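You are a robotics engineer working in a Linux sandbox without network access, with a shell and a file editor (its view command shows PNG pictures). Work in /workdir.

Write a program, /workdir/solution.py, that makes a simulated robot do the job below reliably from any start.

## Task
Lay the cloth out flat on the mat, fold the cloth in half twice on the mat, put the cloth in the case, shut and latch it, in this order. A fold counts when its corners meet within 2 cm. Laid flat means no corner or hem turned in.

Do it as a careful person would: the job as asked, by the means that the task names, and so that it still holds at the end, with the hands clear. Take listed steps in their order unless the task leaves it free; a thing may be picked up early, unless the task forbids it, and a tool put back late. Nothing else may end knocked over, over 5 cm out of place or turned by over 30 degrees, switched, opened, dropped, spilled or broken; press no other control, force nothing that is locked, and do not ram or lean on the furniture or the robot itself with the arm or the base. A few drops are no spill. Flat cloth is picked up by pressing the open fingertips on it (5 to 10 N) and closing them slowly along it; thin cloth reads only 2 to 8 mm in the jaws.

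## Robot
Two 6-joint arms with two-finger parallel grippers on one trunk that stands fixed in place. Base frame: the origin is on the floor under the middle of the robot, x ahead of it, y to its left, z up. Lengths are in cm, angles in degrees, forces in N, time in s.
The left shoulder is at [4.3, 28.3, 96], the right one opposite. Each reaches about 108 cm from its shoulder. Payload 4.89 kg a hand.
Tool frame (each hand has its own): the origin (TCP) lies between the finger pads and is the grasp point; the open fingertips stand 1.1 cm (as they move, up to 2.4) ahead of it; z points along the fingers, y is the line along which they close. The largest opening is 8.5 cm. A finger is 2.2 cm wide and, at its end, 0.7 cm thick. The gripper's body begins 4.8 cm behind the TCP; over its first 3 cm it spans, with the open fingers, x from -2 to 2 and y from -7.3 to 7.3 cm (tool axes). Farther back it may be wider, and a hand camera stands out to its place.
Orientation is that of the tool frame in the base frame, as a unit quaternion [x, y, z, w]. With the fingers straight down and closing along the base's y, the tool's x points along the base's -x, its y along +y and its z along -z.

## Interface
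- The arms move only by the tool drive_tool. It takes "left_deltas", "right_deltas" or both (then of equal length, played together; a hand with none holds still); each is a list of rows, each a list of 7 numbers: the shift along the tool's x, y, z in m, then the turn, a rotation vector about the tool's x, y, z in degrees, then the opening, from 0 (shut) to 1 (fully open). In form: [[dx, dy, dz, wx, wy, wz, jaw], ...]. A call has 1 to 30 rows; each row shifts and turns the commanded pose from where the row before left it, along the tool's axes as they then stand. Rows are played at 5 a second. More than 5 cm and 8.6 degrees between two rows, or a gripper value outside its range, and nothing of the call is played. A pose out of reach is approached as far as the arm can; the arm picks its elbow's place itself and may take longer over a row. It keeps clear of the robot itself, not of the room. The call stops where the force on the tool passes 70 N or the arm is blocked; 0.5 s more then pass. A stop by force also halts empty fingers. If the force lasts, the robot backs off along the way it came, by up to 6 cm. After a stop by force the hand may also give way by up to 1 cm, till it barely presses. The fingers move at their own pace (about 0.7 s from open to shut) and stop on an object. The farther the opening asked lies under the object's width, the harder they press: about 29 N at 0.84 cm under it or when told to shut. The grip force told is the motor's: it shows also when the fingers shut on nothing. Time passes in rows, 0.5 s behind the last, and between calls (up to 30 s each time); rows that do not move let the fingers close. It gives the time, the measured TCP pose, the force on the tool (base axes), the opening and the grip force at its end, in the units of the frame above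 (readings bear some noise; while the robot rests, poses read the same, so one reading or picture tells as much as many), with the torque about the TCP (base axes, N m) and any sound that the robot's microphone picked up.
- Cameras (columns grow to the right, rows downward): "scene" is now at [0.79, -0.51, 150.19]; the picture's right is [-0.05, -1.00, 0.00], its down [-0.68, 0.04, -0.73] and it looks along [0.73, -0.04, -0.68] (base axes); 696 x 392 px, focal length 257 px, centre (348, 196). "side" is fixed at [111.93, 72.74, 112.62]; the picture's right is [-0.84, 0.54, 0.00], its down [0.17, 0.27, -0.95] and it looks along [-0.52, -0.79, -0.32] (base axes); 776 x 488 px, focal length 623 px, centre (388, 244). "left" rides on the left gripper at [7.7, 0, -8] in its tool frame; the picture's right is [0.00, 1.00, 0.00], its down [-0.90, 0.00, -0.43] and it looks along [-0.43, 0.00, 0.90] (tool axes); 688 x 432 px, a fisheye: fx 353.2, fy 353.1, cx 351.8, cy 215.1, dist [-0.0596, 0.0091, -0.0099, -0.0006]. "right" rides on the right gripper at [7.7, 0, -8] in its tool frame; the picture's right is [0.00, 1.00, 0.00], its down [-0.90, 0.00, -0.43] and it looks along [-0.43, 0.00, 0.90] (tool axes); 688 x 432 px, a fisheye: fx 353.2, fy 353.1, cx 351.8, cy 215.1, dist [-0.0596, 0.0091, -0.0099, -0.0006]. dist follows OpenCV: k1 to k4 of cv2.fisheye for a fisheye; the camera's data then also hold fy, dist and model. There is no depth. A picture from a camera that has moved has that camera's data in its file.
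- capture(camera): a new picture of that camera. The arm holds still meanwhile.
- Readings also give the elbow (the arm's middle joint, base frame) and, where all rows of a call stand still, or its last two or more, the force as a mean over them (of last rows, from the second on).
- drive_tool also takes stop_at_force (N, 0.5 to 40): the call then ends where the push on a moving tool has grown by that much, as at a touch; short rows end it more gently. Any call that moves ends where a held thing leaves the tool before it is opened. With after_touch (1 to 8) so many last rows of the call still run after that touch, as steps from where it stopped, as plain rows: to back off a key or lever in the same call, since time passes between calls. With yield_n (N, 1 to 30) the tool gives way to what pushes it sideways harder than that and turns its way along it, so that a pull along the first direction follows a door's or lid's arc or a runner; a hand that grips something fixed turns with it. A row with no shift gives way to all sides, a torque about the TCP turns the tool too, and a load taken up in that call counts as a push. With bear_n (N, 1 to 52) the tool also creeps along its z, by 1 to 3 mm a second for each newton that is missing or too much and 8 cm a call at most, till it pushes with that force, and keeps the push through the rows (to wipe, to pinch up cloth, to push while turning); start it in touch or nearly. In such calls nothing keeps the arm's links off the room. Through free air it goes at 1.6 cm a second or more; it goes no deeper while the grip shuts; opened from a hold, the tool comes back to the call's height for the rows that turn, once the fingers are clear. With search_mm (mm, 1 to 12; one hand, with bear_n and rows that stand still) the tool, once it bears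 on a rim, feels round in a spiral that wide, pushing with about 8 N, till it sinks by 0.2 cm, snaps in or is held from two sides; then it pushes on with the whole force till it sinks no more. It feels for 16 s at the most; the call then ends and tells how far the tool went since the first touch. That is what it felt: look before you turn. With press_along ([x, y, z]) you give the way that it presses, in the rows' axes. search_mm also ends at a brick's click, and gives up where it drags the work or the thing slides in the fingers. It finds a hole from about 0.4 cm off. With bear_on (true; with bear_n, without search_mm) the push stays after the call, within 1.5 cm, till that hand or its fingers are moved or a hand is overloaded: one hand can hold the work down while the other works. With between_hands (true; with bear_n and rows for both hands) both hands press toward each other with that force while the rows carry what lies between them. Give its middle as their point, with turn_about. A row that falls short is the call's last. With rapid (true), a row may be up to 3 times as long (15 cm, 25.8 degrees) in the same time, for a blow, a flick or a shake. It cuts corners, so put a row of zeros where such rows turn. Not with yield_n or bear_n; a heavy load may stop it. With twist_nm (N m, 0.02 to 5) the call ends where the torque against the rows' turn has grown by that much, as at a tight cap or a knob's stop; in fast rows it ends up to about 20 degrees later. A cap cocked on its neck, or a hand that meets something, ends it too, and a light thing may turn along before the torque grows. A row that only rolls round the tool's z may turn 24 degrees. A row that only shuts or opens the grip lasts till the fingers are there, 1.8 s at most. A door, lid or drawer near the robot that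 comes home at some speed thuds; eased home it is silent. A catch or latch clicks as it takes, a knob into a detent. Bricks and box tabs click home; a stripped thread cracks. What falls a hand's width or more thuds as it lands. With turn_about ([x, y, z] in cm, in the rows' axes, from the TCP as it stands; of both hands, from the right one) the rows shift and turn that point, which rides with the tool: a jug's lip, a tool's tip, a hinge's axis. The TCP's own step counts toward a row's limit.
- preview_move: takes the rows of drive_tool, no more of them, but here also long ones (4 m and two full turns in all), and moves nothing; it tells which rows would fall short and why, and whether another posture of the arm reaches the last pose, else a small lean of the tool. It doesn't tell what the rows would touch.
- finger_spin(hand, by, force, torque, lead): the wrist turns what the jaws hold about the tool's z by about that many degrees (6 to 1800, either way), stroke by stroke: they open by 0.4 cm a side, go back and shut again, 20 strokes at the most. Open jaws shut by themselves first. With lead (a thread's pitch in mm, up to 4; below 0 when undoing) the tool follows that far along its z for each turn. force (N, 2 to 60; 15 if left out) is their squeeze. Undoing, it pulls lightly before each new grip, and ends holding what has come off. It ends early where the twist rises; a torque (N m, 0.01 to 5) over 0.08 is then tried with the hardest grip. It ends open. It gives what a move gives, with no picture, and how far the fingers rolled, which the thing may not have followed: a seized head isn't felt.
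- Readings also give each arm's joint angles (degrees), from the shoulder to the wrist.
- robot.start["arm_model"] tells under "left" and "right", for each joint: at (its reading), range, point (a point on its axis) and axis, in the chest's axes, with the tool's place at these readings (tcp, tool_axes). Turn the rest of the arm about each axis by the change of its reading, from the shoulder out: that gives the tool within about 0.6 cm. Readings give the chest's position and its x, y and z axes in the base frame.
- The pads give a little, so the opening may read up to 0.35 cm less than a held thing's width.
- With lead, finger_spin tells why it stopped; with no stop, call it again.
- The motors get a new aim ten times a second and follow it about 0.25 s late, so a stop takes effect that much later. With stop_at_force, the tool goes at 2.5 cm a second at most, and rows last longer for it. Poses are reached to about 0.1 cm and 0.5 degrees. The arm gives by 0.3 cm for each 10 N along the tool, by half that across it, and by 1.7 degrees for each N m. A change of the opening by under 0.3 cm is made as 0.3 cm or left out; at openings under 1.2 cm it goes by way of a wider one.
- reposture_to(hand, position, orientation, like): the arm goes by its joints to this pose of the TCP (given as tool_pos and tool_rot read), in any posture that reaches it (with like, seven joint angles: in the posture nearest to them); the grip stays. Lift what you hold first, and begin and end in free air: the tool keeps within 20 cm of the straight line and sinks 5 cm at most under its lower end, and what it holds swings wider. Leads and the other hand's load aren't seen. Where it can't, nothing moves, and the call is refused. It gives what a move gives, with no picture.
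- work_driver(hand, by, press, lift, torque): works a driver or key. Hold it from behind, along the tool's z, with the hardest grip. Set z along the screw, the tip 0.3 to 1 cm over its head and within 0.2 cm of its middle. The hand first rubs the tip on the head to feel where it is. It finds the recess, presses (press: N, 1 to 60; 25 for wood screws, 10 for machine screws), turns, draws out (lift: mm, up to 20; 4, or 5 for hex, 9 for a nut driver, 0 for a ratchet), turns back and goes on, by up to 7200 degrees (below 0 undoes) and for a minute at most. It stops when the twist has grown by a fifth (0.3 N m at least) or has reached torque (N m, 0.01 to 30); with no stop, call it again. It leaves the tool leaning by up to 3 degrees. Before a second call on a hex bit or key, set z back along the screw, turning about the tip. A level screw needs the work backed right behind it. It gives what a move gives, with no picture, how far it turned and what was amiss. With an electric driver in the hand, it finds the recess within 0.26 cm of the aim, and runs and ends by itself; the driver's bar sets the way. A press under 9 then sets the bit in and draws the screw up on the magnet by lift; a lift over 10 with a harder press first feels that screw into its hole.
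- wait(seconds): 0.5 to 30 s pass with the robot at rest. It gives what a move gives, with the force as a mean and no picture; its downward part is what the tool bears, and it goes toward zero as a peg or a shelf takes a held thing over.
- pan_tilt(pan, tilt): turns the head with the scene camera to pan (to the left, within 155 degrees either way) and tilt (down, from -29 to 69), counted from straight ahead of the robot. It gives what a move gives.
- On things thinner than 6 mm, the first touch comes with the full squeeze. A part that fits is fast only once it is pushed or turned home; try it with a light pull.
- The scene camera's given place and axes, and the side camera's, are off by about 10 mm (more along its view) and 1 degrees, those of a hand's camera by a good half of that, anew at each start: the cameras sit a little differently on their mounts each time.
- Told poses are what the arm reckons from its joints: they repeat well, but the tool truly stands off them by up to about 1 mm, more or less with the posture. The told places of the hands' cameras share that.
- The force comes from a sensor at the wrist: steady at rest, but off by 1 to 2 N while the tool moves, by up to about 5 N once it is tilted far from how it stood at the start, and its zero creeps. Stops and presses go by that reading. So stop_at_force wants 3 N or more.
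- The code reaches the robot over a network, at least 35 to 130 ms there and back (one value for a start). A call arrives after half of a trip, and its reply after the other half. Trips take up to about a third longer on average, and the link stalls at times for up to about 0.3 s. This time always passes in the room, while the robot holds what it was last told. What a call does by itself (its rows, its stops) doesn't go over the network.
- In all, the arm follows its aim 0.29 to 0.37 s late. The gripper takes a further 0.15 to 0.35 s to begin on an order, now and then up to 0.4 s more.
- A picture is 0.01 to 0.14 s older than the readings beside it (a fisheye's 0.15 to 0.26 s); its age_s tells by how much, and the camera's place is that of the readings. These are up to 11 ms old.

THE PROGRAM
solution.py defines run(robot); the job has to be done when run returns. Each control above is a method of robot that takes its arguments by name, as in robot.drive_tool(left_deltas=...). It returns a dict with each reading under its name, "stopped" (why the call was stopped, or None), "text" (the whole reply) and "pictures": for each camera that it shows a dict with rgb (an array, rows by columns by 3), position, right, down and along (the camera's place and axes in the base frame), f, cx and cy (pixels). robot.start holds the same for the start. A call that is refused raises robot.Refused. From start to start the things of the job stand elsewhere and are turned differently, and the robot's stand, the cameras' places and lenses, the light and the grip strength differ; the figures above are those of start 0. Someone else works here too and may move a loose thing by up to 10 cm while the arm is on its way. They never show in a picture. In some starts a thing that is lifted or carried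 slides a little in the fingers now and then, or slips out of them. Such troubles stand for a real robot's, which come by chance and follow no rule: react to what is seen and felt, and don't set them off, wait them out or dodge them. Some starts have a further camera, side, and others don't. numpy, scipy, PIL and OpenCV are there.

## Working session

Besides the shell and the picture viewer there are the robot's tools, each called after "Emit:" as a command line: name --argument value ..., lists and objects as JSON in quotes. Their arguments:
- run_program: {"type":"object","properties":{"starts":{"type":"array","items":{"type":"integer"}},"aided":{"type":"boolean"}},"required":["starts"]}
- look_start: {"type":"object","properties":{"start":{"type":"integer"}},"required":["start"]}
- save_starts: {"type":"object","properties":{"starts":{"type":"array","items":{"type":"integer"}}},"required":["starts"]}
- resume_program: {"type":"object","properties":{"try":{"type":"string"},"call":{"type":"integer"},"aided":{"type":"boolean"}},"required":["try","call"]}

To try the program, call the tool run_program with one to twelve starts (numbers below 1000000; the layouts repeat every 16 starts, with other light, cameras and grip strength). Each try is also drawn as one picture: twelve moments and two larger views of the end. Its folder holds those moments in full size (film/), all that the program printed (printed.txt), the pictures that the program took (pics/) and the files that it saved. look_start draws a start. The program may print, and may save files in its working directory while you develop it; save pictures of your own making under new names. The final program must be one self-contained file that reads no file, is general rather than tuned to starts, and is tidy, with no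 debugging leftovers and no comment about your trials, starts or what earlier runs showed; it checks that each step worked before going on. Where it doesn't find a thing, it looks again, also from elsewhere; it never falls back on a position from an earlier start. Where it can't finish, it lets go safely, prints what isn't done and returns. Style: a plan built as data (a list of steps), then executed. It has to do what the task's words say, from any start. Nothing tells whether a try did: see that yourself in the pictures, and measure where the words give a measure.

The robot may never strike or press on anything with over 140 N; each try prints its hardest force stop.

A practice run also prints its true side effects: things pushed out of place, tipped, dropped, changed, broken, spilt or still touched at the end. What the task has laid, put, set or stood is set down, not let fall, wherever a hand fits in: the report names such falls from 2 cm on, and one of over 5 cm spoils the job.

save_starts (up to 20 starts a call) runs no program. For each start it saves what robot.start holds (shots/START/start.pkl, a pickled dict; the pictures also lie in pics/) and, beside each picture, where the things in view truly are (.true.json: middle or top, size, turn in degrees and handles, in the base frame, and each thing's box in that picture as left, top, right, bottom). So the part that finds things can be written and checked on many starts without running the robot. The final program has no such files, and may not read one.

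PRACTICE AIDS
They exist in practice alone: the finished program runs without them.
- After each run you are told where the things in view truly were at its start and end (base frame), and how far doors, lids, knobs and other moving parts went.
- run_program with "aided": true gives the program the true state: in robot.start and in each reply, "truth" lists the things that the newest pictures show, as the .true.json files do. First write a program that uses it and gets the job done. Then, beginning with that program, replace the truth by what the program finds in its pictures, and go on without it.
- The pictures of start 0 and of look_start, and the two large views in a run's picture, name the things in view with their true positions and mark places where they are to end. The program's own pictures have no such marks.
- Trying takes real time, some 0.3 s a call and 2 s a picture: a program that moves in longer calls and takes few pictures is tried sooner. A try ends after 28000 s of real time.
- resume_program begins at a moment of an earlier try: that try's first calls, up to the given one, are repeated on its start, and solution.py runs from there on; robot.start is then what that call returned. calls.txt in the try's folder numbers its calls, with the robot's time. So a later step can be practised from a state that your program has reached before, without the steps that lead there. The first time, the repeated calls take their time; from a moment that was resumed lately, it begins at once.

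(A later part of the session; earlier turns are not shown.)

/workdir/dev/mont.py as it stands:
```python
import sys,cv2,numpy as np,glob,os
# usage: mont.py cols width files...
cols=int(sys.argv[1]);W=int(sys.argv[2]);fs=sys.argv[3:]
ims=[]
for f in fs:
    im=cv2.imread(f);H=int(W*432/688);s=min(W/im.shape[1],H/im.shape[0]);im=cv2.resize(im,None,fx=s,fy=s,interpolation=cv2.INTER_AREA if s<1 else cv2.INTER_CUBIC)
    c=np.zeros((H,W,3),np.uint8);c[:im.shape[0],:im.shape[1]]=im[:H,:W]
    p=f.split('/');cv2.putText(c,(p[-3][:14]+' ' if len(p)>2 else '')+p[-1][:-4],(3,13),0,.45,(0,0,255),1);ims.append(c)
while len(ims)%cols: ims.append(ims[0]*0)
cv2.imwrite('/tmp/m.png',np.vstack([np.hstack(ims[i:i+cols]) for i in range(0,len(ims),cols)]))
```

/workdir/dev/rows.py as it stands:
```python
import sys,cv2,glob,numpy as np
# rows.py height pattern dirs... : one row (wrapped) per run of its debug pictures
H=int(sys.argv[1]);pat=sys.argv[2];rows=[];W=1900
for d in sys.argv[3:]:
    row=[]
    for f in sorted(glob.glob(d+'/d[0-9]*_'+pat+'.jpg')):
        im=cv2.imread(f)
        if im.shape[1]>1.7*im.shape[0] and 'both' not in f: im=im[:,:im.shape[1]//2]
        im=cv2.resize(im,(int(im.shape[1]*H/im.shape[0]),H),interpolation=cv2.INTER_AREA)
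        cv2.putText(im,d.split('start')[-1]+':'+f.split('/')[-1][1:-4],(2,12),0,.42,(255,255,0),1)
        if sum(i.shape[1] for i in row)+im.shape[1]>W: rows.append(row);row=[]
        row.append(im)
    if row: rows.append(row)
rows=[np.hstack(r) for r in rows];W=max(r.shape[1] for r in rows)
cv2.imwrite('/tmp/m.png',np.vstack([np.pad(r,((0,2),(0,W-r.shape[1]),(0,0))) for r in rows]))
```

```bash
cd /workdir; python3 dev/rows.py 150 'look' runs/075_start33 runs/075_start36 runs/075_start42; for s in 33; do cut -c1-200 runs/075_start$s/log.txt | grep -v "  view\|saved\|drive\|landed\|edge" | sed 's/array//g; s/np.float64//g; s/d01,12,23,30,02,13=.*open/open/' | head -90; done
```

```text
[0 0s] VARIANT 0
[0 0s] STEP find the mat
[36 73s] calib [80.99 -0.   -0.45 34.64 34.62 -0.09  0.45  0.81 -0.44 -0.09  0.28 -0.3   0.41 -0.63 -0.46 -0.46  0.44] med 0.05 [243, 292, 219, 249, 217, 203, 217, 247]
[36 73s] STEP make room on the mat
[45 82s] case Case(centre=([ 76.02, -32.86]), yaw=(277.1293270752954), z=(74.08000499995), lid=112.0) 0.8 TRUE {'name': 'case', 'top': [75.8, -33.0, 74.4], 'size': [18.0, 18.0
[45 82s] carry options [(1.1), (1.1), (1.7), (7.8)]
[48 89s] in place? 0.97 296
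[61 115s] case Case(centre=([ 75.9 , -45.21]), yaw=(88.53790749758113), z=(74.08000499995), lid=112.0) 0.78 TRUE {'name': 'case', 'top': [75.7, -45.0, 74.4], 'size': [18.0, 18
[61 115s] STEP lay the cloth out flat
[71 126s] TRUE cloth look [[82.5, 33.7, 74.1], [77.1, 25.7, 74.1], [64.4, 30.8, 74.1], [77.0, 33.0, 77.4]] top 81.6 open 0.25
[71 126s] area 178
[71 126s] flat? [15.91 10.71 12.98 13.84] [17.93 19.64] gaps [0.36 1.67 1.06 1.22] hem 1.4 over 21.9
[78 141s] GRIP [('left', 1.3, 3.8, ([67.7, 30.4]), 0.26, True)]
[87 159s] TRUE cloth look [[67.8, 4.1, 74.3], [77.2, 7.8, 76.1], [71.6, 33.5, 77.1], [76.3, 25.4, 74.1]] top 77.7 open 0.39
[87 159s] area 277
[87 159s] LENGTH 27.5
[94 173s] GRIP [('right', 1.3, 3.8, ([69.1,  7.3]), 0.16, True)]
[96 180s] STRETCHED 27.7 0.26 0.16
[106 197s] TRUE cloth look [[88.6, -13.7, 75.6], [81.1, -1.9, 74.3], [83.3, 13.2, 78.5], [78.0, 4.0, 75.0]] top 78.5 open 0.32
[106 197s] area 231
[113 213s] GRIP [('left', 0, 4.455, ([78.9, -2.5]), 0.06, True)]
[120 223s] GRIP [('left', 0, 5.670000000000001, ([79.5, -3.3]), 0.13, True)]
[122 229s] STRETCHED 17.2 0.13 0.16
[130 243s] TRUE cloth look [[93.3, -7.7, 74.3], [68.4, -12.3, 75.5], [71.0, 12.9, 74.3], [92.4, 11.3, 74.3]] top 76.5 open 0.83
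[130 243s] area 627
[130 243s] flat? [24.97 20.87 27.86 27.23] [34.3  36.79] gaps [0.82 1.68 0.42 2.33] hem 1.61 over -3.4
[130 243s] hem? [69.9 13.5] [ 68.4 -12.3] 2.0 30 20
[137 260s] GRIP [('left', 1.3, 3.8, ([71.7, 10.8]), 0.19, True)]
[144 275s] GRIP [('right', 1.3, 3.8, ([69.9, -9.6]), 0.19, True)]
[146 281s] STRETCHED 23.0 0.19 0.19
[154 295s] TRUE cloth look [[67.6, -13.0, 74.3], [90.1, -12.4, 76.4], [91.5, 12.5, 74.6], [70.0, 10.1, 74.3]] top 76.6 open 0.85
[154 295s] area 636
[154 295s] flat? [22.83 28.07 24.69 25.23] [34.26 37.  ] gaps [1.36 0.32 0.2  0.84] hem 1.09 over -2.1
[161 312s] GRIP [('left', 1.3, 3.8, ([72.9,  8.3]), 0.19, True)]
[168 326s] GRIP [('right', 1.3, 3.8, ([ 69.7, -10.8]), 0.16, True)]
[170 332s] STRETCHED 22.1 0.19 0.16
[178 346s] TRUE cloth look [[93.1, -12.6, 74.4], [66.4, -8.0, 74.4], [68.1, 17.3, 74.3], [94.2, 13.8, 75.7]] top 76.4 open 0.98
[178 346s] area 736
[178 346s] flat? [27.54 26.93 26.39 27.49] [38.91 37.68] gaps [0.83 0.5  0.15 1.77] hem 1.4 over -0.0
[185 366s] GRIP [('left', 0, 3.78, ([70.1, 15.1]), 0.19, True)]
[192 381s] GRIP [('right', 1.3, 3.8, ([69. , -6.9]), 0.19, True)]
[194 386s] STRETCHED 22.6 0.19 0.19
[202 400s] TRUE cloth look [[70.5, -15.4, 74.3], [89.3, -11.4, 74.3], [91.1, 13.4, 76.0], [71.1, 12.0, 74.3]] top 76.7 open 0.78
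[202 400s] area 598
[202 400s] flat? [22.87 25.19 21.81 27.42] [34.2  34.77] gaps [0.72 0.04 0.08 0.34] hem 2.72 over -2.2
[202 400s] hem? [71.2 11.8] [ 70.5 -14.9] 0.5 26 12
[209 417s] GRIP [('left', 1.3, 3.8, ([73.5,  9.5]), 0.19, True)]
[216 439s] GRIP [('right', 0, 3.78, ([ 72.5, -13.2]), 0.19, True)]
[218 444s] STRETCHED 22.6 0.19 0.19
[226 458s] TRUE cloth look [[92.7, -13.3, 77.0], [69.6, -10.1, 74.5], [71.1, 16.1, 74.8], [95.3, 10.3, 76.5]] top 77.2 open 0.86
[226 458s] area 649
[226 458s] flat? [24.5  25.26 24.14 27.69] [36.68 35.16] gaps [0.98 0.03 0.2  1.23] hem 1.97 over -1.3
[226 458s] hem? [71.5 16. ] [69.7 -9.9] 0.9 25 35
[233 474s] GRIP [('left', 0, 3.78, ([73.1, 13.7]), 0.19, True)]
[240 488s] GRIP [('right', 1.3, 3.8, ([71.9, -7.3]), 0.19, True)]
[242 494s] STRETCHED 21.7 0.19 0.19
[250 508s] TRUE cloth look [[67.5, -12.3, 74.4], [89.7, -11.9, 75.8], [89.7, 12.9, 75.1], [72.6, 11.8, 74.3]] top 77.3 open 0.75
[250 508s] area 567
[250 508s] flat? [21.39 25.1  24.36 24.12] [32.23 34.83] gaps [0.32 0.54 0.09 0.77] hem 1.92 over -2.7
[257 524s] GRIP [('left', 1.3, 3.8, ([74.6,  9. ]), 0.26, True)]
[264 539s] GRIP [('right', 1.3, 3.8, ([ 69.9, -10.3]), 0.16, True)]
[266 545s] STRETCHED 24.0 0.26 0.16
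[274 559s] TRUE cloth look [[93.3, -12.7, 74.3], [66.5, -9.1, 74.9], [68.7, 17.1, 74.8], [92.0, 11.9, 76.9]] top 76.9 open 0.95
[274 559s] area 722
[274 559s] flat? [25.3  27.23 27.29 27.56] [39.25 36.62] gaps [0.51 0.2  0.53 1.15] hem 0.96 over -0.2
[274 559s] hem? [68.8 16.9] [66.7 -9.3] 0.7 11 34
[281 575s] GRIP [('left', 0, 3.78, ([70.8, 14.6]), 0.19, True)]
[288 591s] GRIP [('right', 1.3, 3.8, ([68.9, -6.5]), 0.19, True)]
[290 596s] STRETCHED 21.8 0.19 0.19
[298 610s] TRUE cloth look [[67.6, -11.9, 74.5], [89.5, -11.9, 75.5], [89.9, 13.1, 75.1], [73.5, 12.5, 74.3]] top 76.2 open 0.81
[298 610s] area 604
[298 610s] TROUBLE the cloth would not lie flat
[299 612s] STEP lay the cloth out flat
[307 621s] TRUE cloth look [[67.6, -11.9, 74.5], [89.5, -11.9, 75.5], [89.9, 13.1, 75.1], [73.5, 12.5, 74.3]] top 76.2 open 0.81
[307 621s] area 603
[307 621s] flat? [21.6  25.94 23.67 26.95] [34.35 35.23] gaps [1.53 0.62 0.03 0.58] hem 1.18 over -3.0
[307 621s] hem? [73.7 14.1] [ 67.9 -12. ] 1.5 36 21
[314 635s] GRIP [('left', 1.3, 3.8, ([75.2, 11.5]), 0.19, True)]
[321 650s] GRIP [('right', 1.3, 3.8, ([69.9, -9.9]), 0.16, True)]
[323 656s] STRETCHED 21.8 0.19 0.16
[331 670s] TRUE cloth look [[93.6, -10.6, 74.3], [67.3, -7.1, 75.2], [79.0, 8.1, 74.9], [91.0, 12.8, 75.0]] top 77.9 open 0.60
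[331 670s] area 445
[331 670s] flat? [26.86 24.96 27.28 10.23] [26.19 35.41] gaps [0.1  0.38 0.91 1.99] hem 2.23 over -3.6
[339 689s] GRIP [('left', 1.3, 3.8, ([90.9,  9.9]), 0.29, True)]
[348 706s] TRUE cloth look [[76.3, 12.5, 77.1], [71.3, 5.5, 74.5], [77.6, 11.1, 76.4], [74.4, 32.6, 76.4]] top 79.1 open 0.35
[348 706s] area 257
[348 706s] LENGTH 26.6
[355 720s] GRIP [('right', 1.3, 3.8, ([72.2,  7.8]), 0.19, True)]
[357 726s] STRETCHED 26.7 0.29 0.19
[367 743s] TRUE cloth look [[84.4, -3.1, 74.4], [87.7, -15.4, 74.9], [78.0, -1.4, 74.3], [90.5, 12.9, 76.7]] top 79.1 open 0.40
```

View /tmp/m.png

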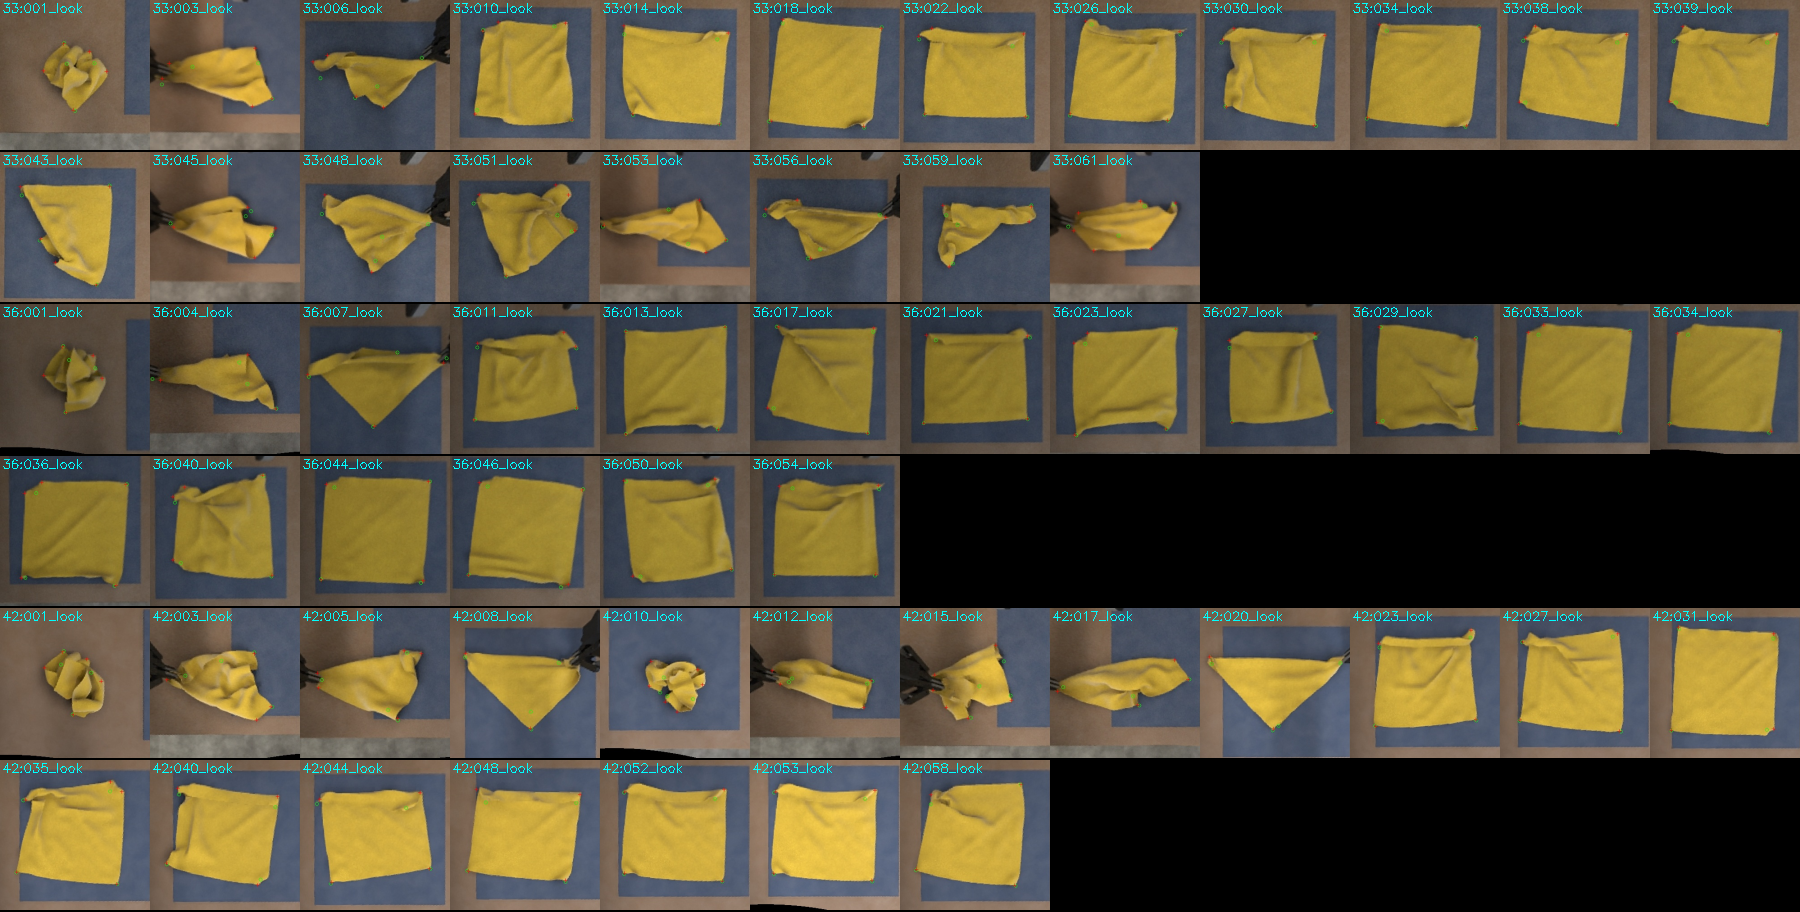

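```bash
cd /workdir && python3 dev/rows.py 150 'look' runs/075_start32 runs/075_start34 runs/075_start37 runs/075_start39 runs/075_start40 runs/075_start43; cp /tmp/m.png /tmp/m1.png;  python3 dev/rows.py 150 'look' runs/075_start44 runs/075_start45 runs/075_start47
```

```text
(no output)
```

View /tmp/m1.png

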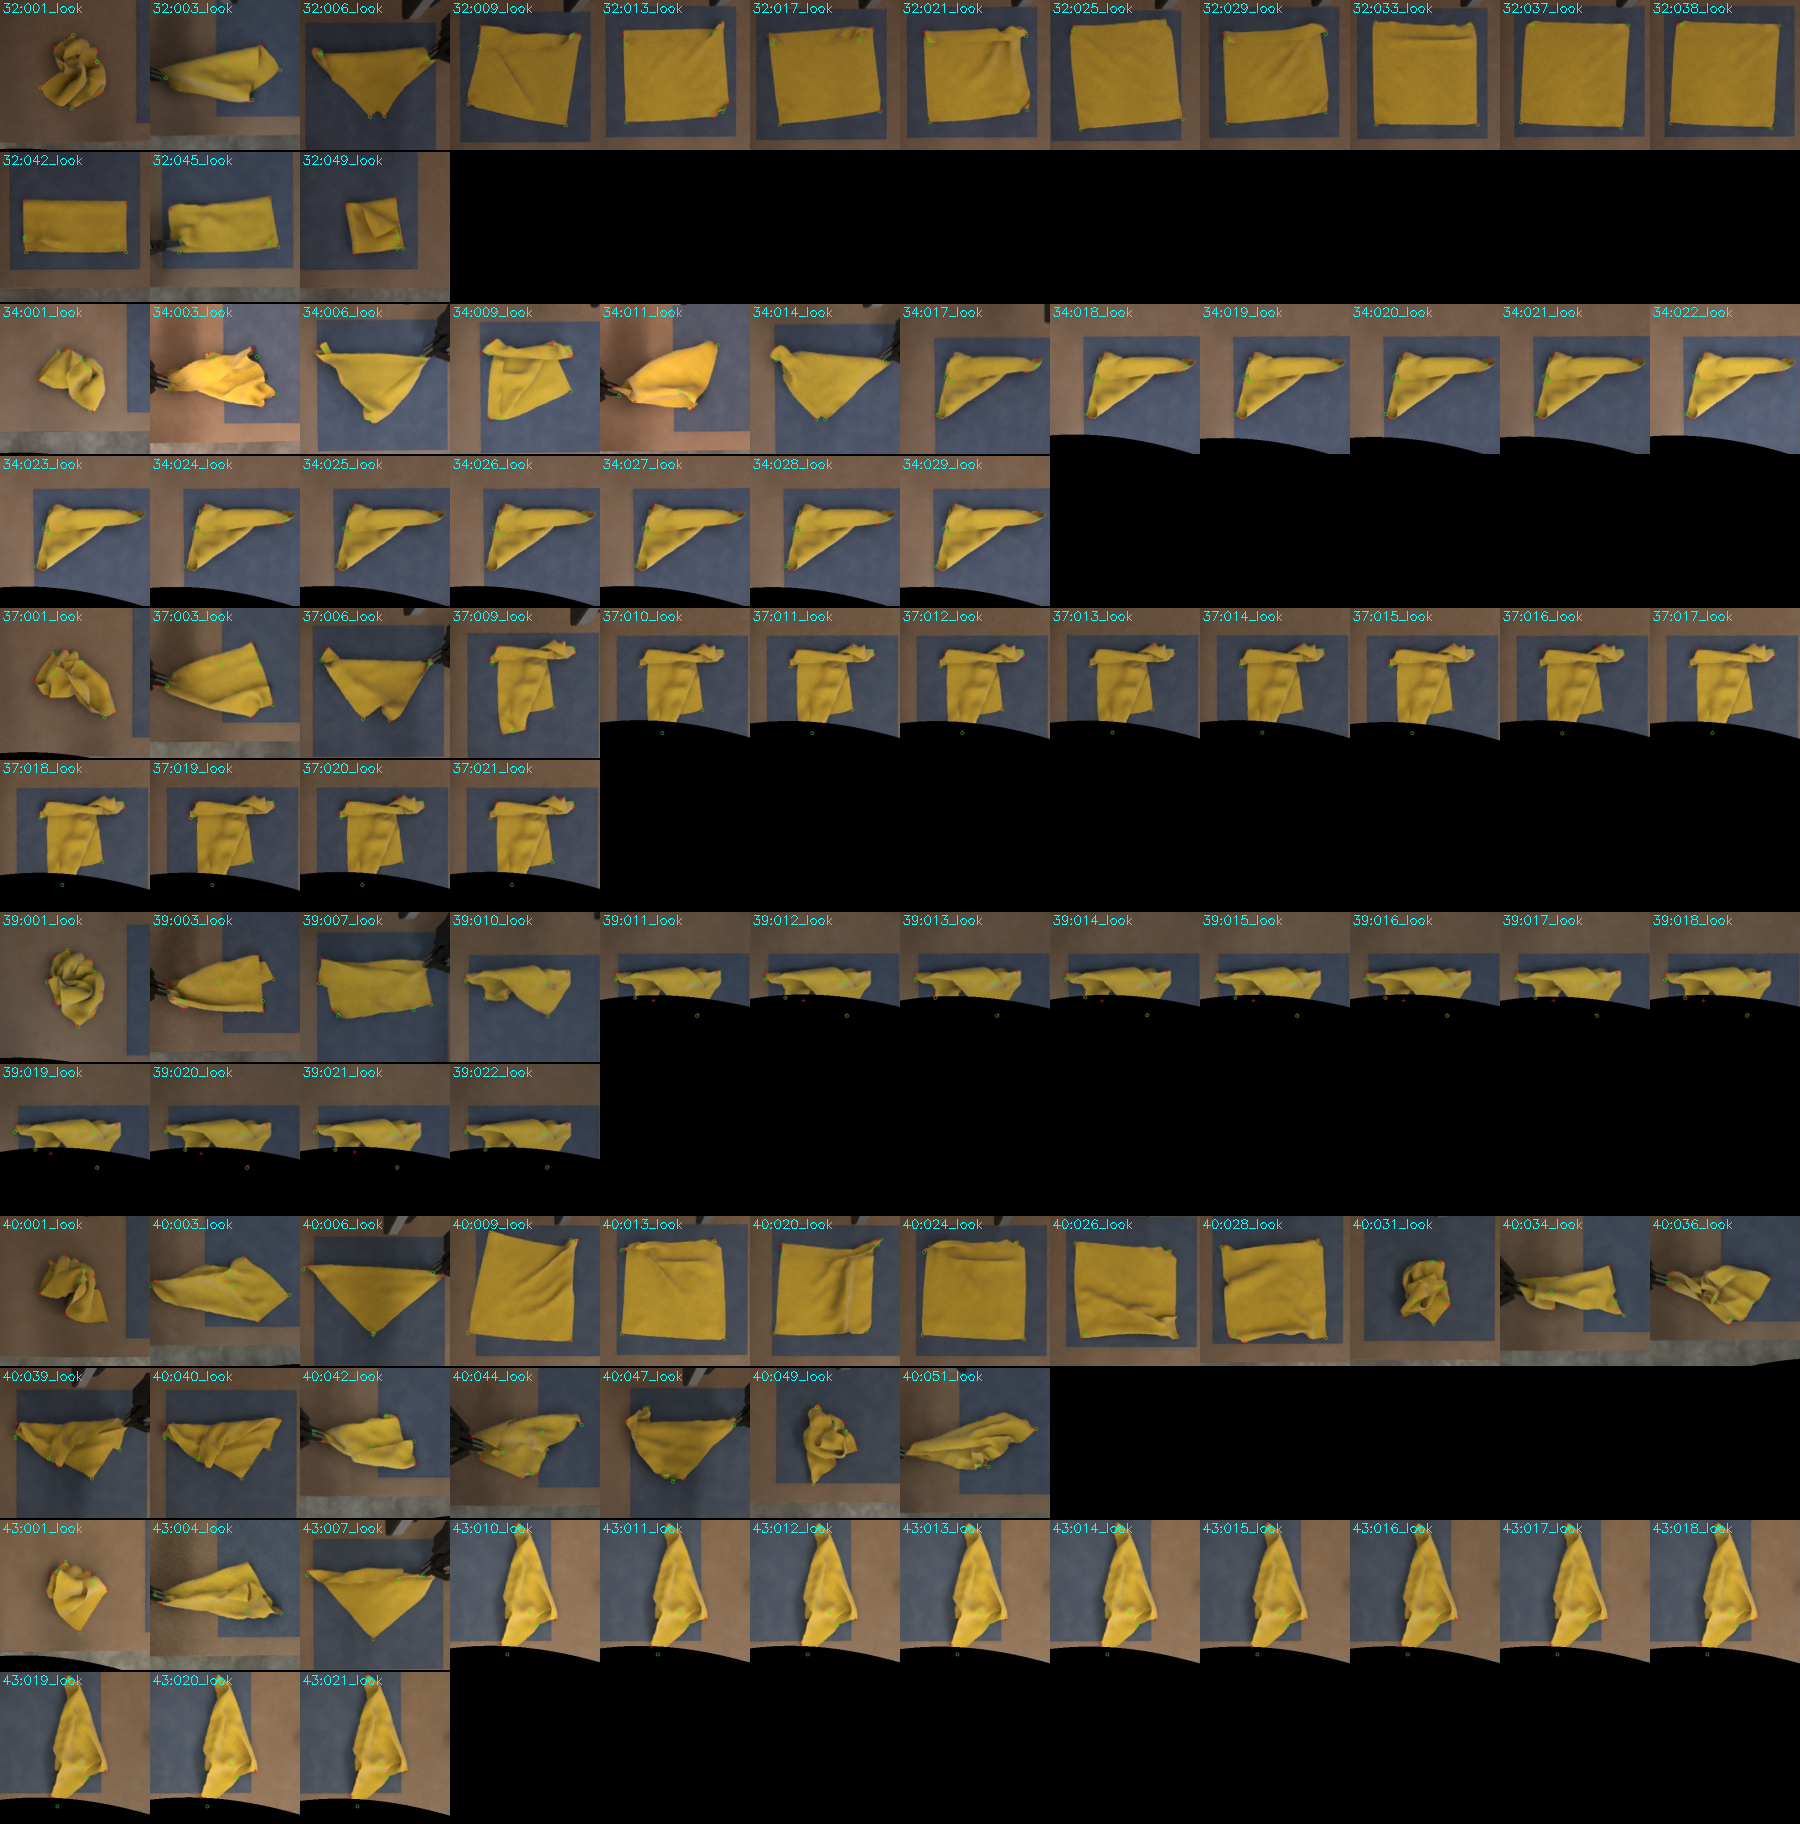

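View /tmp/m.png

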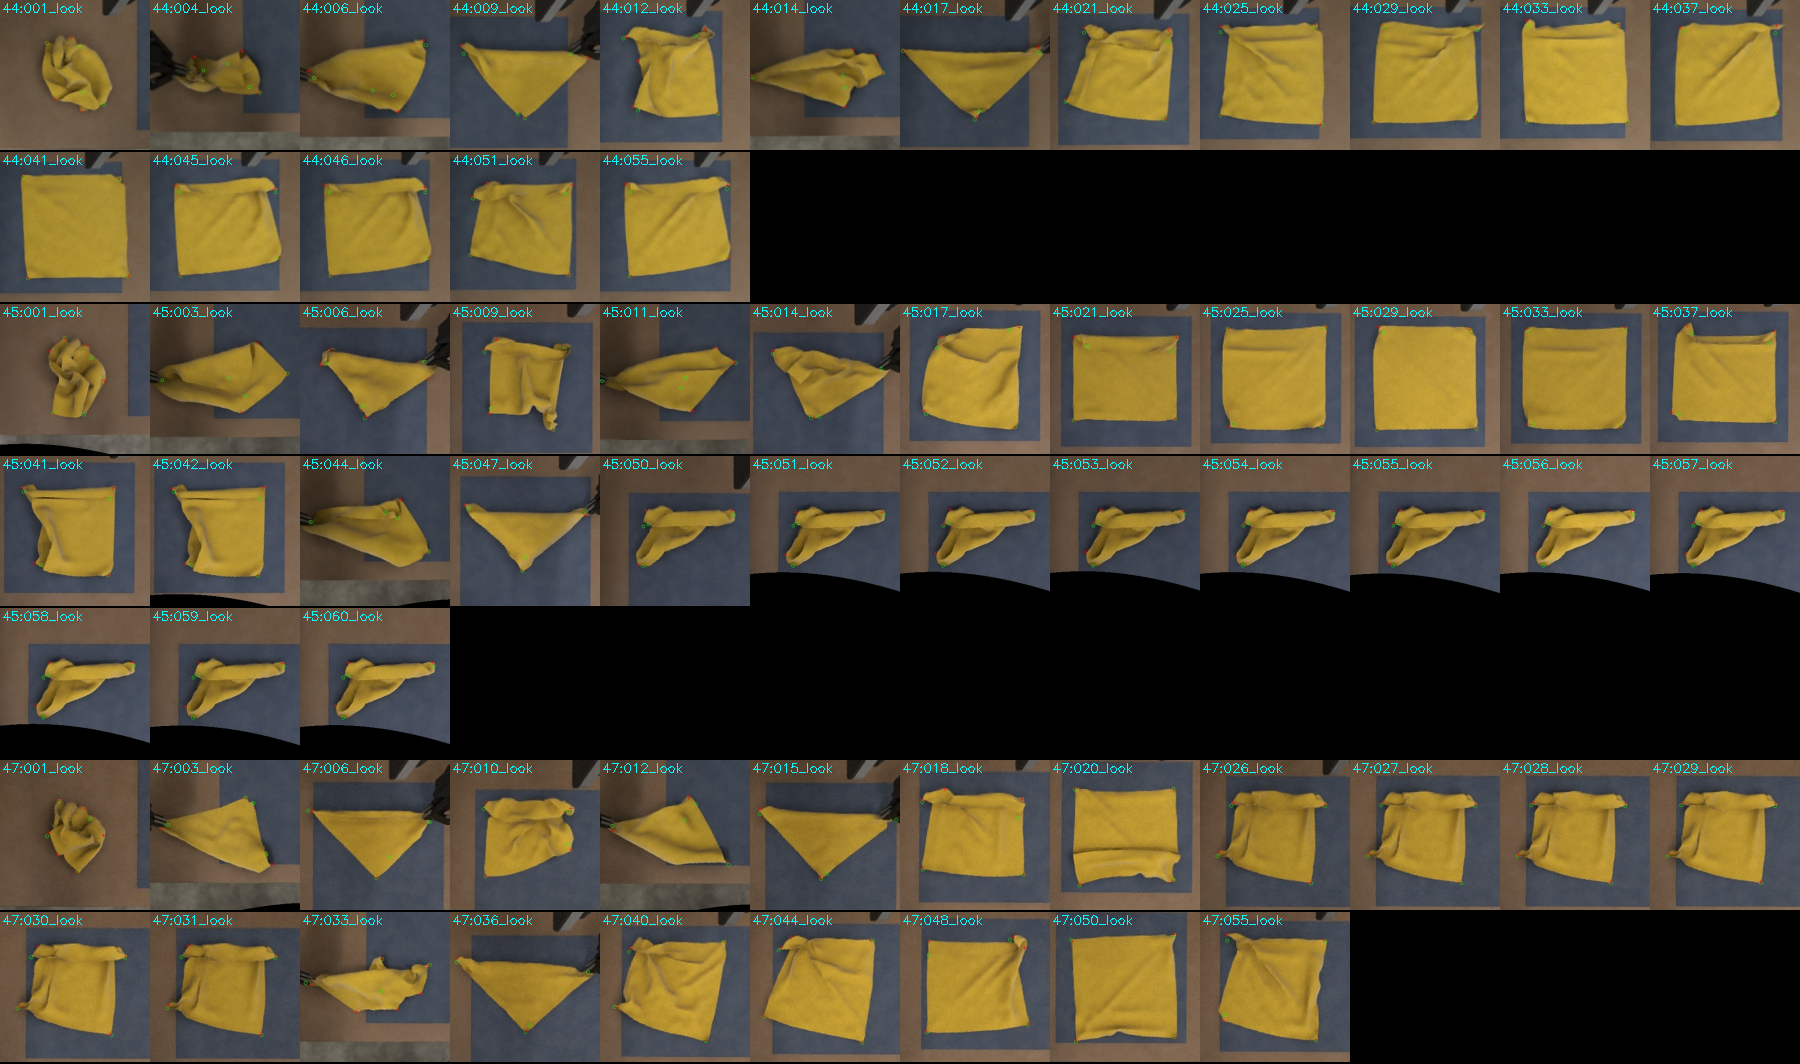

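```bash
cd /workdir && python3 dev/mont.py 5 380 runs/075_start36/d0{13,23,33,36,44,46}_look.jpg runs/075_start45/d0{25,29,33}_look.jpg runs/075_start32/d0{37,42,45,49}_look.jpg runs/075_start44/d041_look.jpg runs/075_start42/d031_look.jpg; cut -c1-230 runs/075_start32/log.txt | grep -v "  view\|saved\|drive\|landed" | sed 's/array//g; s/np.float64//g' | sed -n '/STEP fold the cloth once/,$p' | head -60; grep -B3 TROUBLE runs/075_start32/log.txt | head -8 | cut -c1-250;  grep -B2 TROUBLE runs/075_start40/log.txt | head -24 | cut -c1-250
```

```text
[302 607s] STEP fold the cloth once
[302 607s] flat? [27.18 27.46 27.33 27.61] [39.29 38.18] gaps [0.77 0.79 0.5  0.48] hem 0.63 over -1.4
[306 613s]   edge left [67.1 14.8] [ 0.13 -0.12]
[306 613s]   edge right [ 66.2 -10.2] [-0.09 -0.12]
[310 622s] GRIP [('left', 1, 3.8, ([70.3, 14.6]), 0.15, True), ('right', 1, 3.8, ([ 69.2, -10.4]), 0.19, True)]
[313 629s] TRUE cloth hanging [[59.5, 12.3, 101.3], [60.8, -11.6, 102.1], [60.8, -13.9, 77.8], [61.9, 11.4, 78.5]] top 104.3 d01,12,23,30,02,13=[23.9 24.4 25.3 22.9 35.2 33. ] open 0.10
[313 629s] hand z 102.08382368300477
[318 636s] TRUE cloth half laid [[77.9, 12.5, 82.2], [78.6, -11.5, 83.5], [68.5, -13.4, 74.8], [68.4, 12.9, 74.3]] top 85.5 d01,12,23,30,02,13=[24.  13.5 26.3 12.4 28.5 28. ] open 0.54
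[318 636s] ends [ 68.59  12.92  68.49 -13.18]
[322 644s] TRUE cloth laid [[72.5, 13.6, 74.4], [69.5, -11.5, 74.4], [68.3, -13.5, 74.8], [68.4, 13.0, 74.3]] top 76.0 d01,12,23,30,02,13=[25.3  2.4 26.5  4.1 27.4 24.5] open 0.50
[322 644s] held [3.24 3.06]
[330 659s] TRUE cloth look [[72.2, 13.6, 74.4], [69.7, -11.3, 74.4], [68.3, -13.5, 74.8], [68.3, 13.2, 74.3]] top 75.9 d01,12,23,30,02,13=[25.   2.6 26.7  3.9 27.4 24.5] open 0.50
[330 659s] area 375
[330 659s] folded? 1 [-0.1  -0.06 -0.2   0.  ] gaps [0.59 0.28 0.04 0.56] out 0.4
[330 659s] STEP fold the cloth again
[330 659s] folded? 1 [-0.1  -0.06 -0.2   0.  ] gaps [0.59 0.28 0.04 0.56] out 0.4
[334 668s]   edge right [82.   7.6] [0.09 0.13]
[338 678s] GRIP [('right', 2, 4.6000000000000005, ([78.2,  7.8]), 0.19, True)]
[338 678s] TRUE cloth scooped [[71.4, 13.8, 74.3], [70.3, -11.1, 74.4], [69.2, -13.4, 74.5], [68.1, 13.1, 74.3]] top 76.4 d01,12,23,30,02,13=[24.9  2.6 26.5  3.4 27.3 24.3] open 0.45
[340 683s] TRUE cloth in [[71.8, 13.6, 74.4], [70.3, -11.1, 74.4], [69.2, -13.5, 74.5], [68.3, 13.2, 74.3]] top 81.6 d01,12,23,30,02,13=[24.7  2.6 26.7  3.5 27.2 24.4] open 0.43
[343 687s] TRUE cloth slid [[70.5, 12.1, 75.7], [70.3, -11.0, 74.4], [69.2, -13.4, 74.5], [67.4, 12.5, 75.6]] top 77.8 d01,12,23,30,02,13=[23.1  2.6 26.   3.1 25.6 23.7] open 0.45
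[345 689s] TRUE cloth shut [[70.9, 12.4, 75.8], [70.3, -11.0, 74.4], [69.2, -13.4, 74.6], [67.7, 12.9, 76.2]] top 78.0 d01,12,23,30,02,13=[23.4  2.6 26.4  3.3 25.9 24.1] open 0.45
[345 689s] END GRIP 0.27 slant 16
[354 702s] TRUE cloth look [[71.0, 12.5, 77.0], [70.3, -11.0, 74.4], [69.3, -13.4, 74.7], [67.7, 13.0, 77.5]] top 77.7 d01,12,23,30,02,13=[23.7  2.6 26.6  3.4 26.1 24.3] open 0.47
[354 702s] area 352
[354 702s] held 2.59 inset 2.21 [ 68.89 -13.29] 27.39507590083092 [69.94 11.56]
[357 712s] TRUE cloth over [[72.0, -10.8, 76.9], [70.3, -11.0, 74.3], [69.3, -13.4, 74.7], [68.7, -11.4, 77.6]] top 78.4 d01,12,23,30,02,13=[3.1 2.6 3.6 3.4 4.3 3.7] open 0.26
[357 712s] goal [71.03 -9.97] [70.93 -9.96 75.88 -4.45 17.54 40.11] [ 0.2  0.3 -1.4]
[361 716s] TRUE cloth laid [[72.4, -11.7, 75.7], [70.6, -10.7, 74.4], [69.3, -13.4, 74.7], [69.2, -11.7, 75.9]] top 77.7 d01,12,23,30,02,13=[2.4 3.  2.1 3.2 3.7 2.3] open 0.26
[367 722s] TRUE cloth look [[72.4, -11.7, 75.7], [70.6, -10.7, 74.4], [69.3, -13.4, 74.7], [69.2, -11.7, 75.9]] top 77.7 d01,12,23,30,02,13=[2.4 3.  2.1 3.2 3.7 2.3] open 0.26
[367 722s] area 181
[367 722s] folded? 2 [-0.4  -0.48 -0.37 -0.37] gaps [0.23 0.06 0.01 0.42] out 0.38
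[367 722s] STEP put the cloth in the case
[367 722s] folded? 2 [-0.4  -0.48 -0.37 -0.37] gaps [0.23 0.06 0.01 0.42] out 0.38
[374 734s] case Case(centre=([ 76.61, -44.38]), yaw=(90.17080467265438), z=(73.97000499999), lid=112.0) 0.78 TRUE {'name': 'case', 'top': [76.4, -44.1, 74.4], 'size': [18.0, 18.0], 'yaw': -180.0, 'centre':
[377 741s]   edge right [74.4  1. ] [ 0.01 -0.09]
[381 750s] GRIP [('right', 4, 4.5, ([74.9, -2.9]), 0.95, True)]
[381 750s] TRUE cloth scooped [[72.9, -13.2, 75.9], [71.2, -12.3, 74.4], [69.2, -13.4, 74.7], [69.7, -12.4, 75.9]] top 78.1 d01,12,23,30,02,13=[2.4 2.3 1.6 3.3 3.9 2.1] open 0.22
[383 753s] TRUE cloth hanging [[72.1, -11.9, 79.8], [69.2, -10.3, 77.8], [67.8, -10.4, 77.4], [72.4, -14.1, 81.3]] top 91.7 d01,12,23,30,02,13=[3.9 1.5 7.1 2.7 5.1 6.1] open 0.10
[387 758s] in place? 1.0 219
[389 764s] TRUE cloth set down [[72.0, -40.3, 75.6], [70.1, -37.7, 74.6], [70.0, -36.2, 75.0], [73.4, -37.5, 75.8]] top 80.6 d01,12,23,30,02,13=[3.4 1.6 3.7 3.1 4.6 3.5] open 0.23
[395 771s] TRUE cloth stowed [[72.6, -39.6, 76.0], [70.8, -37.4, 74.6], [70.7, -36.0, 74.9], [74.0, -37.0, 76.4]] top 77.9 d01,12,23,30,02,13=[3.2 1.4 3.8 3.  4.2 3.7] open 0.27
[395 771s] in case 196.5375 [14.73 13.27 14.84 12.85] -0.879914903664968
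[395 771s] STEP put the case back
[401 779s] case Case(centre=([ 77.21, -44.38]), yaw=(89.11589240588944), z=(73.97000499999), lid=(110.7021066737605)) 0.83 TRUE {'name': 'case', 'top': [76.9, -44.0, 74.4], 'size': [18.0, 18.0], 
[401 779s] carry options [(1.0), (1.4), (7.7), (2.3)]
[404 785s] in place? 0.98 300
[417 806s] case Case(centre=([ 83.84, -42.11]), yaw=(81.83434670595257), z=(73.97000499999), lid=(110.7021066737605)) 0.78 TRUE {'name': 'case', 'top': [83.6, -41.8, 74.4], 'size': [18.0, 18.0], 
[417 806s] STEP shut the lid
[423 813s] case Case(centre=([ 83.84, -42.13]), yaw=(81.92020379042657), z=(73.97000499999), lid=(110.70513520590639)) 0.79 TRUE {'name': 'case', 'top': [83.6, -41.8, 74.4], 'size': [18.0, 18.0],
[426 816s] in place? 0.93 248
[429 828s] lid sounds True
[435 835s] case Case(centre=([ 83.78, -41.52]), yaw=(82.43486838938128), z=(73.97000499999), lid=(-7.586079736333577)) 0.93 TRUE {'name': 'case', 'top': [83.6, -41.8, 74.4], 'size': [18.0, 18.0],
[435 835s] STEP latch the lid
[438 839s] latch reach 12.32 75.0
[441 846s] in place? 0.79 193
[443 854s] click True
[450 865s] case Case(centre=([ 83.77, -41.68]), yaw=(82.16315356357768), z=(73.97000499999), lid=0.0) 0.93 TRUE {'name': 'case', 'top': [83.6, -42.0, 74.4], 'size': [18.0, 18.0], 'yaw': 172.0, 'centre': [8
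[453 869s] latch reach 9.86 0.1
[453 869s] STEP bring the hands clear
[54 100s]   drive  l [ 49.8  46.9 109.    0.3  -0.1  -0. ] w8.47 F[ 0.4 -0.1 -0.4] | r [ 67.2 -45.9  78.2 -89.7   0.7   0.4] w0.27 F[ 3.3  8.8 32.2]  
[55 102s]   drive  l [ 49.8  46.8 109.    0.3  -0.2   0.1] w8.47 F[ 0.2  0.1 -0.6] | r [ 67.2 -45.9  78.2 -89.7   0.6   0.4] w3.00 F[0.3 0.8 1.8]  
[56 106s]   drive  l [ 49.8  46.8 109.    0.3  -0.2   0.1] w8.47 F[ 0.1 -0.2 -0.2] | r [ 68.4 -32.2 116.5 -25.1   2.4  -1.9] w8.51 F[-0.1  0.4  0.4]  
[56 106s] TROUBLE the right hand did not get through (fell short)
--
[293 595s] TRUE cloth look [[67.5, 15.7, 74.3], [66.0, -11.0, 74.3], [93.4, -13.0, 74.3], [93.5, 12.7, 75.3]] top 75.3 d01,12,23,30,02,13=[26.7 27.5 25.7 26.2 38.7 36.3] open 1.00
[293 595s] area 754
[293 595s]   saved d037_look
[274 535s] GRIP [('right', 0, 3.78, array([ 66.7, -15.2]), 0.23, True)]
[275 539s]   drive  l [ 61.1   8.3 101.2 -89.8  -0.2   0.4] w0.00 F[ 0.4  0.7 -0.5] | r [ 61.  -12.3 101.1  89.9  -0.   -0.3] w0.23 F[ 0.4  0.  -0.4] stopped in row 14 (left hand): the held thing left the tool; the commanded pose is now the 
[275 539s] TROUBLE the left hand did not get through (stopped in row 14 (left hand): the held thing left the tool; the commanded pose is now the measured one)
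--
[350 693s]   saved d039_look
[351 696s]   drive  l [78.1 -6.9 98.2 13.2  5.2 -3. ] w7.06 F[-0.3  0.8  0.4] | r [ 88.7 -15.6  75.6  90.2   0.2  -0.1] w0.23 F[ 0.   0.2 -0.3]  ['left hand out of reach, approached as far as the arm can: row 7 (row 7: the arm would meet the other ar
[351 696s] TROUBLE the left hand did not get through (fell short)
--
[354 700s] STEP lay the cloth out flat
[355 700s]   drive  l [78.1 -6.8 98.6 13.2  5.2 -3. ] w7.06 F[ 0.   1.2 -0.6] | r [ 88.7 -15.6  77.3  90.2   0.2  -0.1] w3.04 F[-0.1  0.5 -0.3]  ['right hand out of reach, approached as far as the arm can: row 1 (row 1: the arm would meet the other a
[355 700s] TROUBLE the left hand did not get through (fell short)
--
[357 702s] STEP lay the cloth out flat
[358 703s]   drive  l [78.1 -6.8 99.  13.3  5.2 -3.4] w7.06 F[-0.6  0.9 -0.6] | r [ 88.7 -15.6  77.9  90.2   0.2  -0.1] w3.04 F[-0.1  0.2 -0.3]  ['right hand out of reach, approached as far as the arm can: row 1 (row 1: the arm would meet the other a
[358 703s] TROUBLE the left hand did not get through (fell short)
--
[360 705s] STEP lay the cloth out flat
[361 706s]   drive  l [78.1 -6.9 99.3 13.3  5.7 -3.5] w7.06 F[-0.1  1.1 -0.6] | r [ 88.7 -15.6  78.2  90.2   0.2  -0.1] w3.04 F[ 0.1  0.1 -0.3]  ['right hand out of reach, approached as far as the arm can: row 1 (row 1: the arm would meet the other a
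[361 706s] TROUBLE the left hand did not get through (fell short)
--
[363 707s] STEP lay the cloth out flat
[364 708s]   drive  l [78.1 -6.9 99.8 13.3  5.7 -3.5] w7.06 F[-0.4  0.6 -0.8] | r [ 88.7 -15.6  78.8  90.2   0.7  -0.1] w3.04 F[ 0.   0.4 -0.7]  ['right hand out of reach, approached as far as the arm can: row 1 (row 1: the arm would meet the other a
[364 708s] TROUBLE the left hand did not get through (fell short)
--
```

View /tmp/m.png

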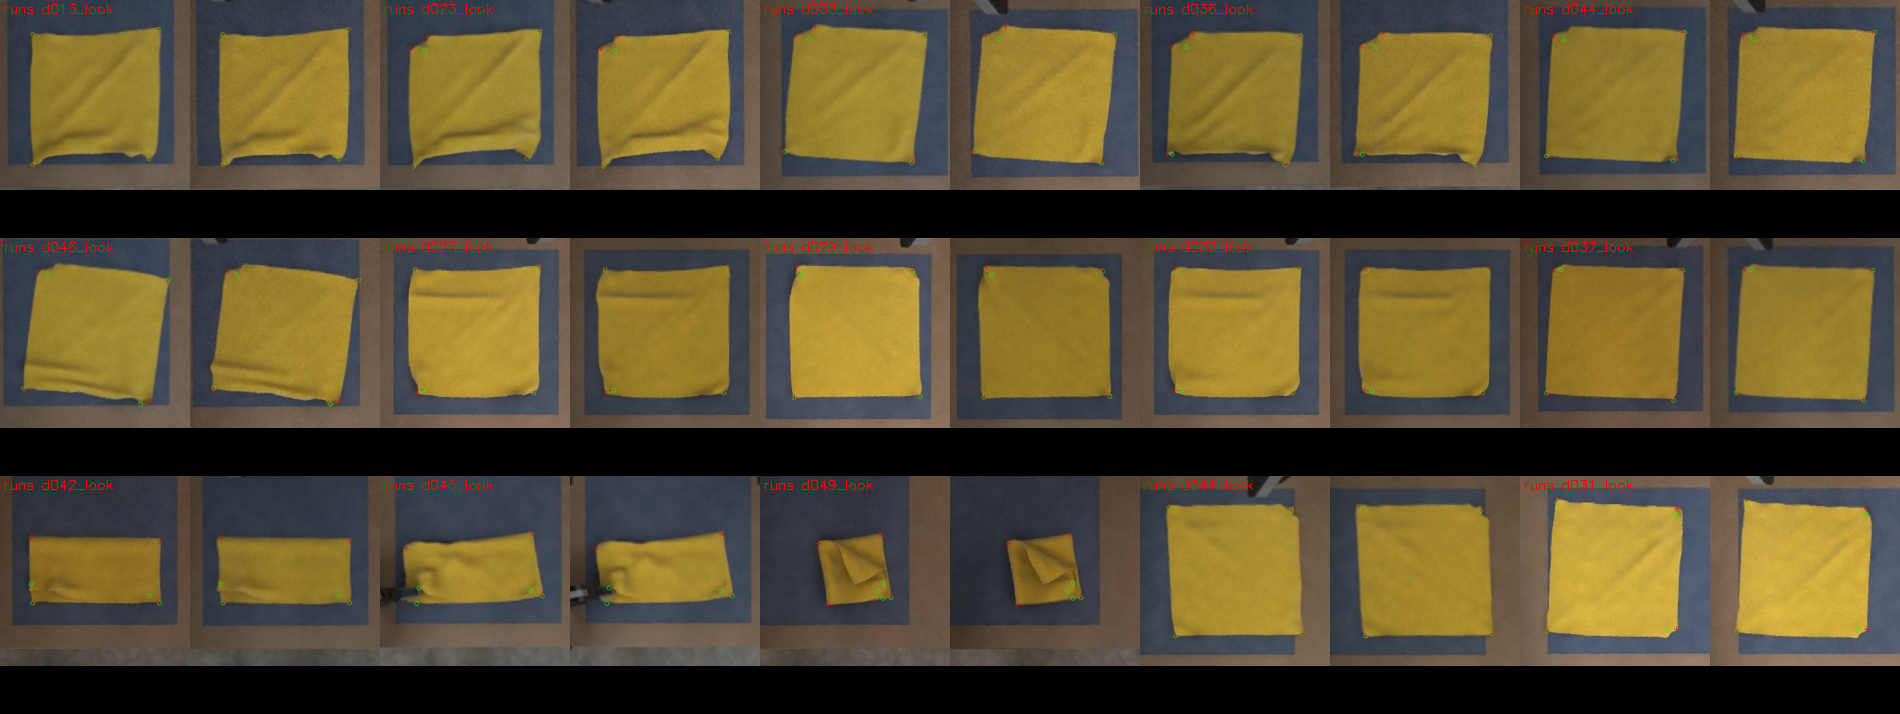

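```bash
cd /workdir && ls dev; for r in runs/0{0,1,2,3,4}*; do echo "$r: $(ls $r | wc -l) files; $(grep -c GRIP $r/log.txt 2>/dev/null) grips; $(ls $r/*.py 2>/dev/null)"; done | head -80
```

```text
base.py
build.py
dbg.py
e30.py
e31.py
e32.py
e33.py
e34.py
e35.py
e36.py
e37.py
e38.py
e39.py
e40.py
e41.py
e42.py
e43.py
lib.py
mont.py
off.py
old
p1_geometry.py
p2_motion.py
p3_vision.py
p4_survey.py
p5_shape.py
p6_grips.py
p7_spread.py
p8_fold.py
p9_case.py
rows.py
x_common.py
runs/002_start0: 6 files;  grips; runs/002_start0/solution.py
runs/003_start0: 6 files;  grips; runs/003_start0/solution.py
runs/003_start1: 6 files;  grips; runs/003_start1/solution.py
runs/003_start9: 6 files;  grips; runs/003_start9/solution.py
runs/005_start11: 19 files; 0 grips; runs/005_start11/solution.py
runs/005_start2: 19 files; 0 grips; runs/005_start2/solution.py
runs/005_start5: 11 files; 0 grips; runs/005_start5/solution.py
runs/005_start7: 16 files; 0 grips; runs/005_start7/solution.py
runs/006_start0: 44 files; 0 grips; runs/006_start0/solution.py
runs/006_start14: 44 files; 0 grips; runs/006_start14/solution.py
runs/006_start6: 44 files; 0 grips; runs/006_start6/solution.py
runs/006_start9: 34 files; 0 grips; runs/006_start9/solution.py
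runs/007_start9: 8 files; 0 grips; runs/007_start9/solution.py
runs/008_start9: 8 files; 0 grips; runs/008_start9/solution.py
runs/009_start9: 23 files; 0 grips; runs/009_start9/solution.py
runs/010_start0: 123 files; 0 grips; runs/010_start0/solution.py
runs/010_start14: 157 files; 0 grips; runs/010_start14/solution.py
runs/010_start25: 143 files; 0 grips; runs/010_start25/solution.py
runs/010_start3: 154 files; 0 grips; runs/010_start3/solution.py
runs/010_start6: 136 files; 0 grips; runs/010_start6/solution.py
runs/010_start9: 165 files; 0 grips; runs/010_start9/solution.py
runs/011_start9: 23 files; 0 grips; runs/011_start9/solution.py
runs/012_start9: 14 files; 0 grips; runs/012_start9/solution.py
runs/013_start9: 19 files; 0 grips; runs/013_start9/solution.py
runs/014_start9: 7 files; 0 grips; runs/014_start9/solution.py
runs/015_start9: 7 files; 0 grips; runs/015_start9/solution.py
runs/016_start9: 12 files; 0 grips; runs/016_start9/solution.py
runs/017_start9: 11 files; 0 grips; runs/017_start9/solution.py
runs/018_start9: 17 files; 0 grips; runs/018_start9/solution.py
runs/019_start9: 13 files; 0 grips; runs/019_start9/solution.py
runs/020_start9: 9 files; 0 grips; runs/020_start9/solution.py
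runs/021_start9: 10 files; 0 grips; runs/021_start9/solution.py
runs/022_start9: 10 files; 0 grips; runs/022_start9/solution.py
runs/023_start9: 12 files; 0 grips; runs/023_start9/solution.py
runs/024_start9: 13 files; 0 grips; runs/024_start9/solution.py
runs/025_start9: 14 files; 0 grips; runs/025_start9/solution.py
runs/026_start9: 15 files; 0 grips; runs/026_start9/solution.py
runs/027_start9: 18 files; 0 grips; runs/027_start9/solution.py
runs/028_start9: 14 files; 0 grips; runs/028_start9/solution.py
runs/029_start9: 13 files; 0 grips; runs/029_start9/solution.py
runs/030_start9: 13 files; 0 grips; runs/030_start9/solution.py
runs/031_start9: 17 files; 0 grips; runs/031_start9/solution.py
runs/032_start9: 16 files; 0 grips; runs/032_start9/solution.py
runs/033_start9: 13 files; 0 grips; runs/033_start9/solution.py
runs/034_start9: 16 files; 0 grips; runs/034_start9/solution.py
runs/035_start9: 24 files; 5 grips; runs/035_start9/solution.py
runs/036_start9: 14 files; 1 grips; runs/036_start9/solution.py
runs/037_start9: 13 files; 1 grips; runs/037_start9/solution.py
runs/038_start9: 13 files; 1 grips; runs/038_start9/solution.py
runs/039_start9: 11 files; 1 grips; runs/039_start9/solution.py
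runs/040_start9: 10 files; 0 grips; runs/040_start9/solution.py
runs/041_start9: 10 files; 0 grips; runs/041_start9/solution.py
runs/042_start9: 10 files; 0 grips; runs/042_start9/solution.py
runs/043_start9: 10 files; 0 grips; runs/043_start9/solution.py
runs/044_start9: 10 files; 0 grips; runs/044_start9/solution.py
runs/045_start9: 10 files; 0 grips; runs/045_start9/solution.py
runs/046_start9: 13 files; 0 grips; runs/046_start9/solution.py
runs/047_start9: 13 files; 1 grips; runs/047_start9/solution.py
runs/048_start9: 18 files; 0 grips; runs/048_start9/solution.py
runs/049_start9: 11 files; 1 grips; runs/049_start9/solution.py
```

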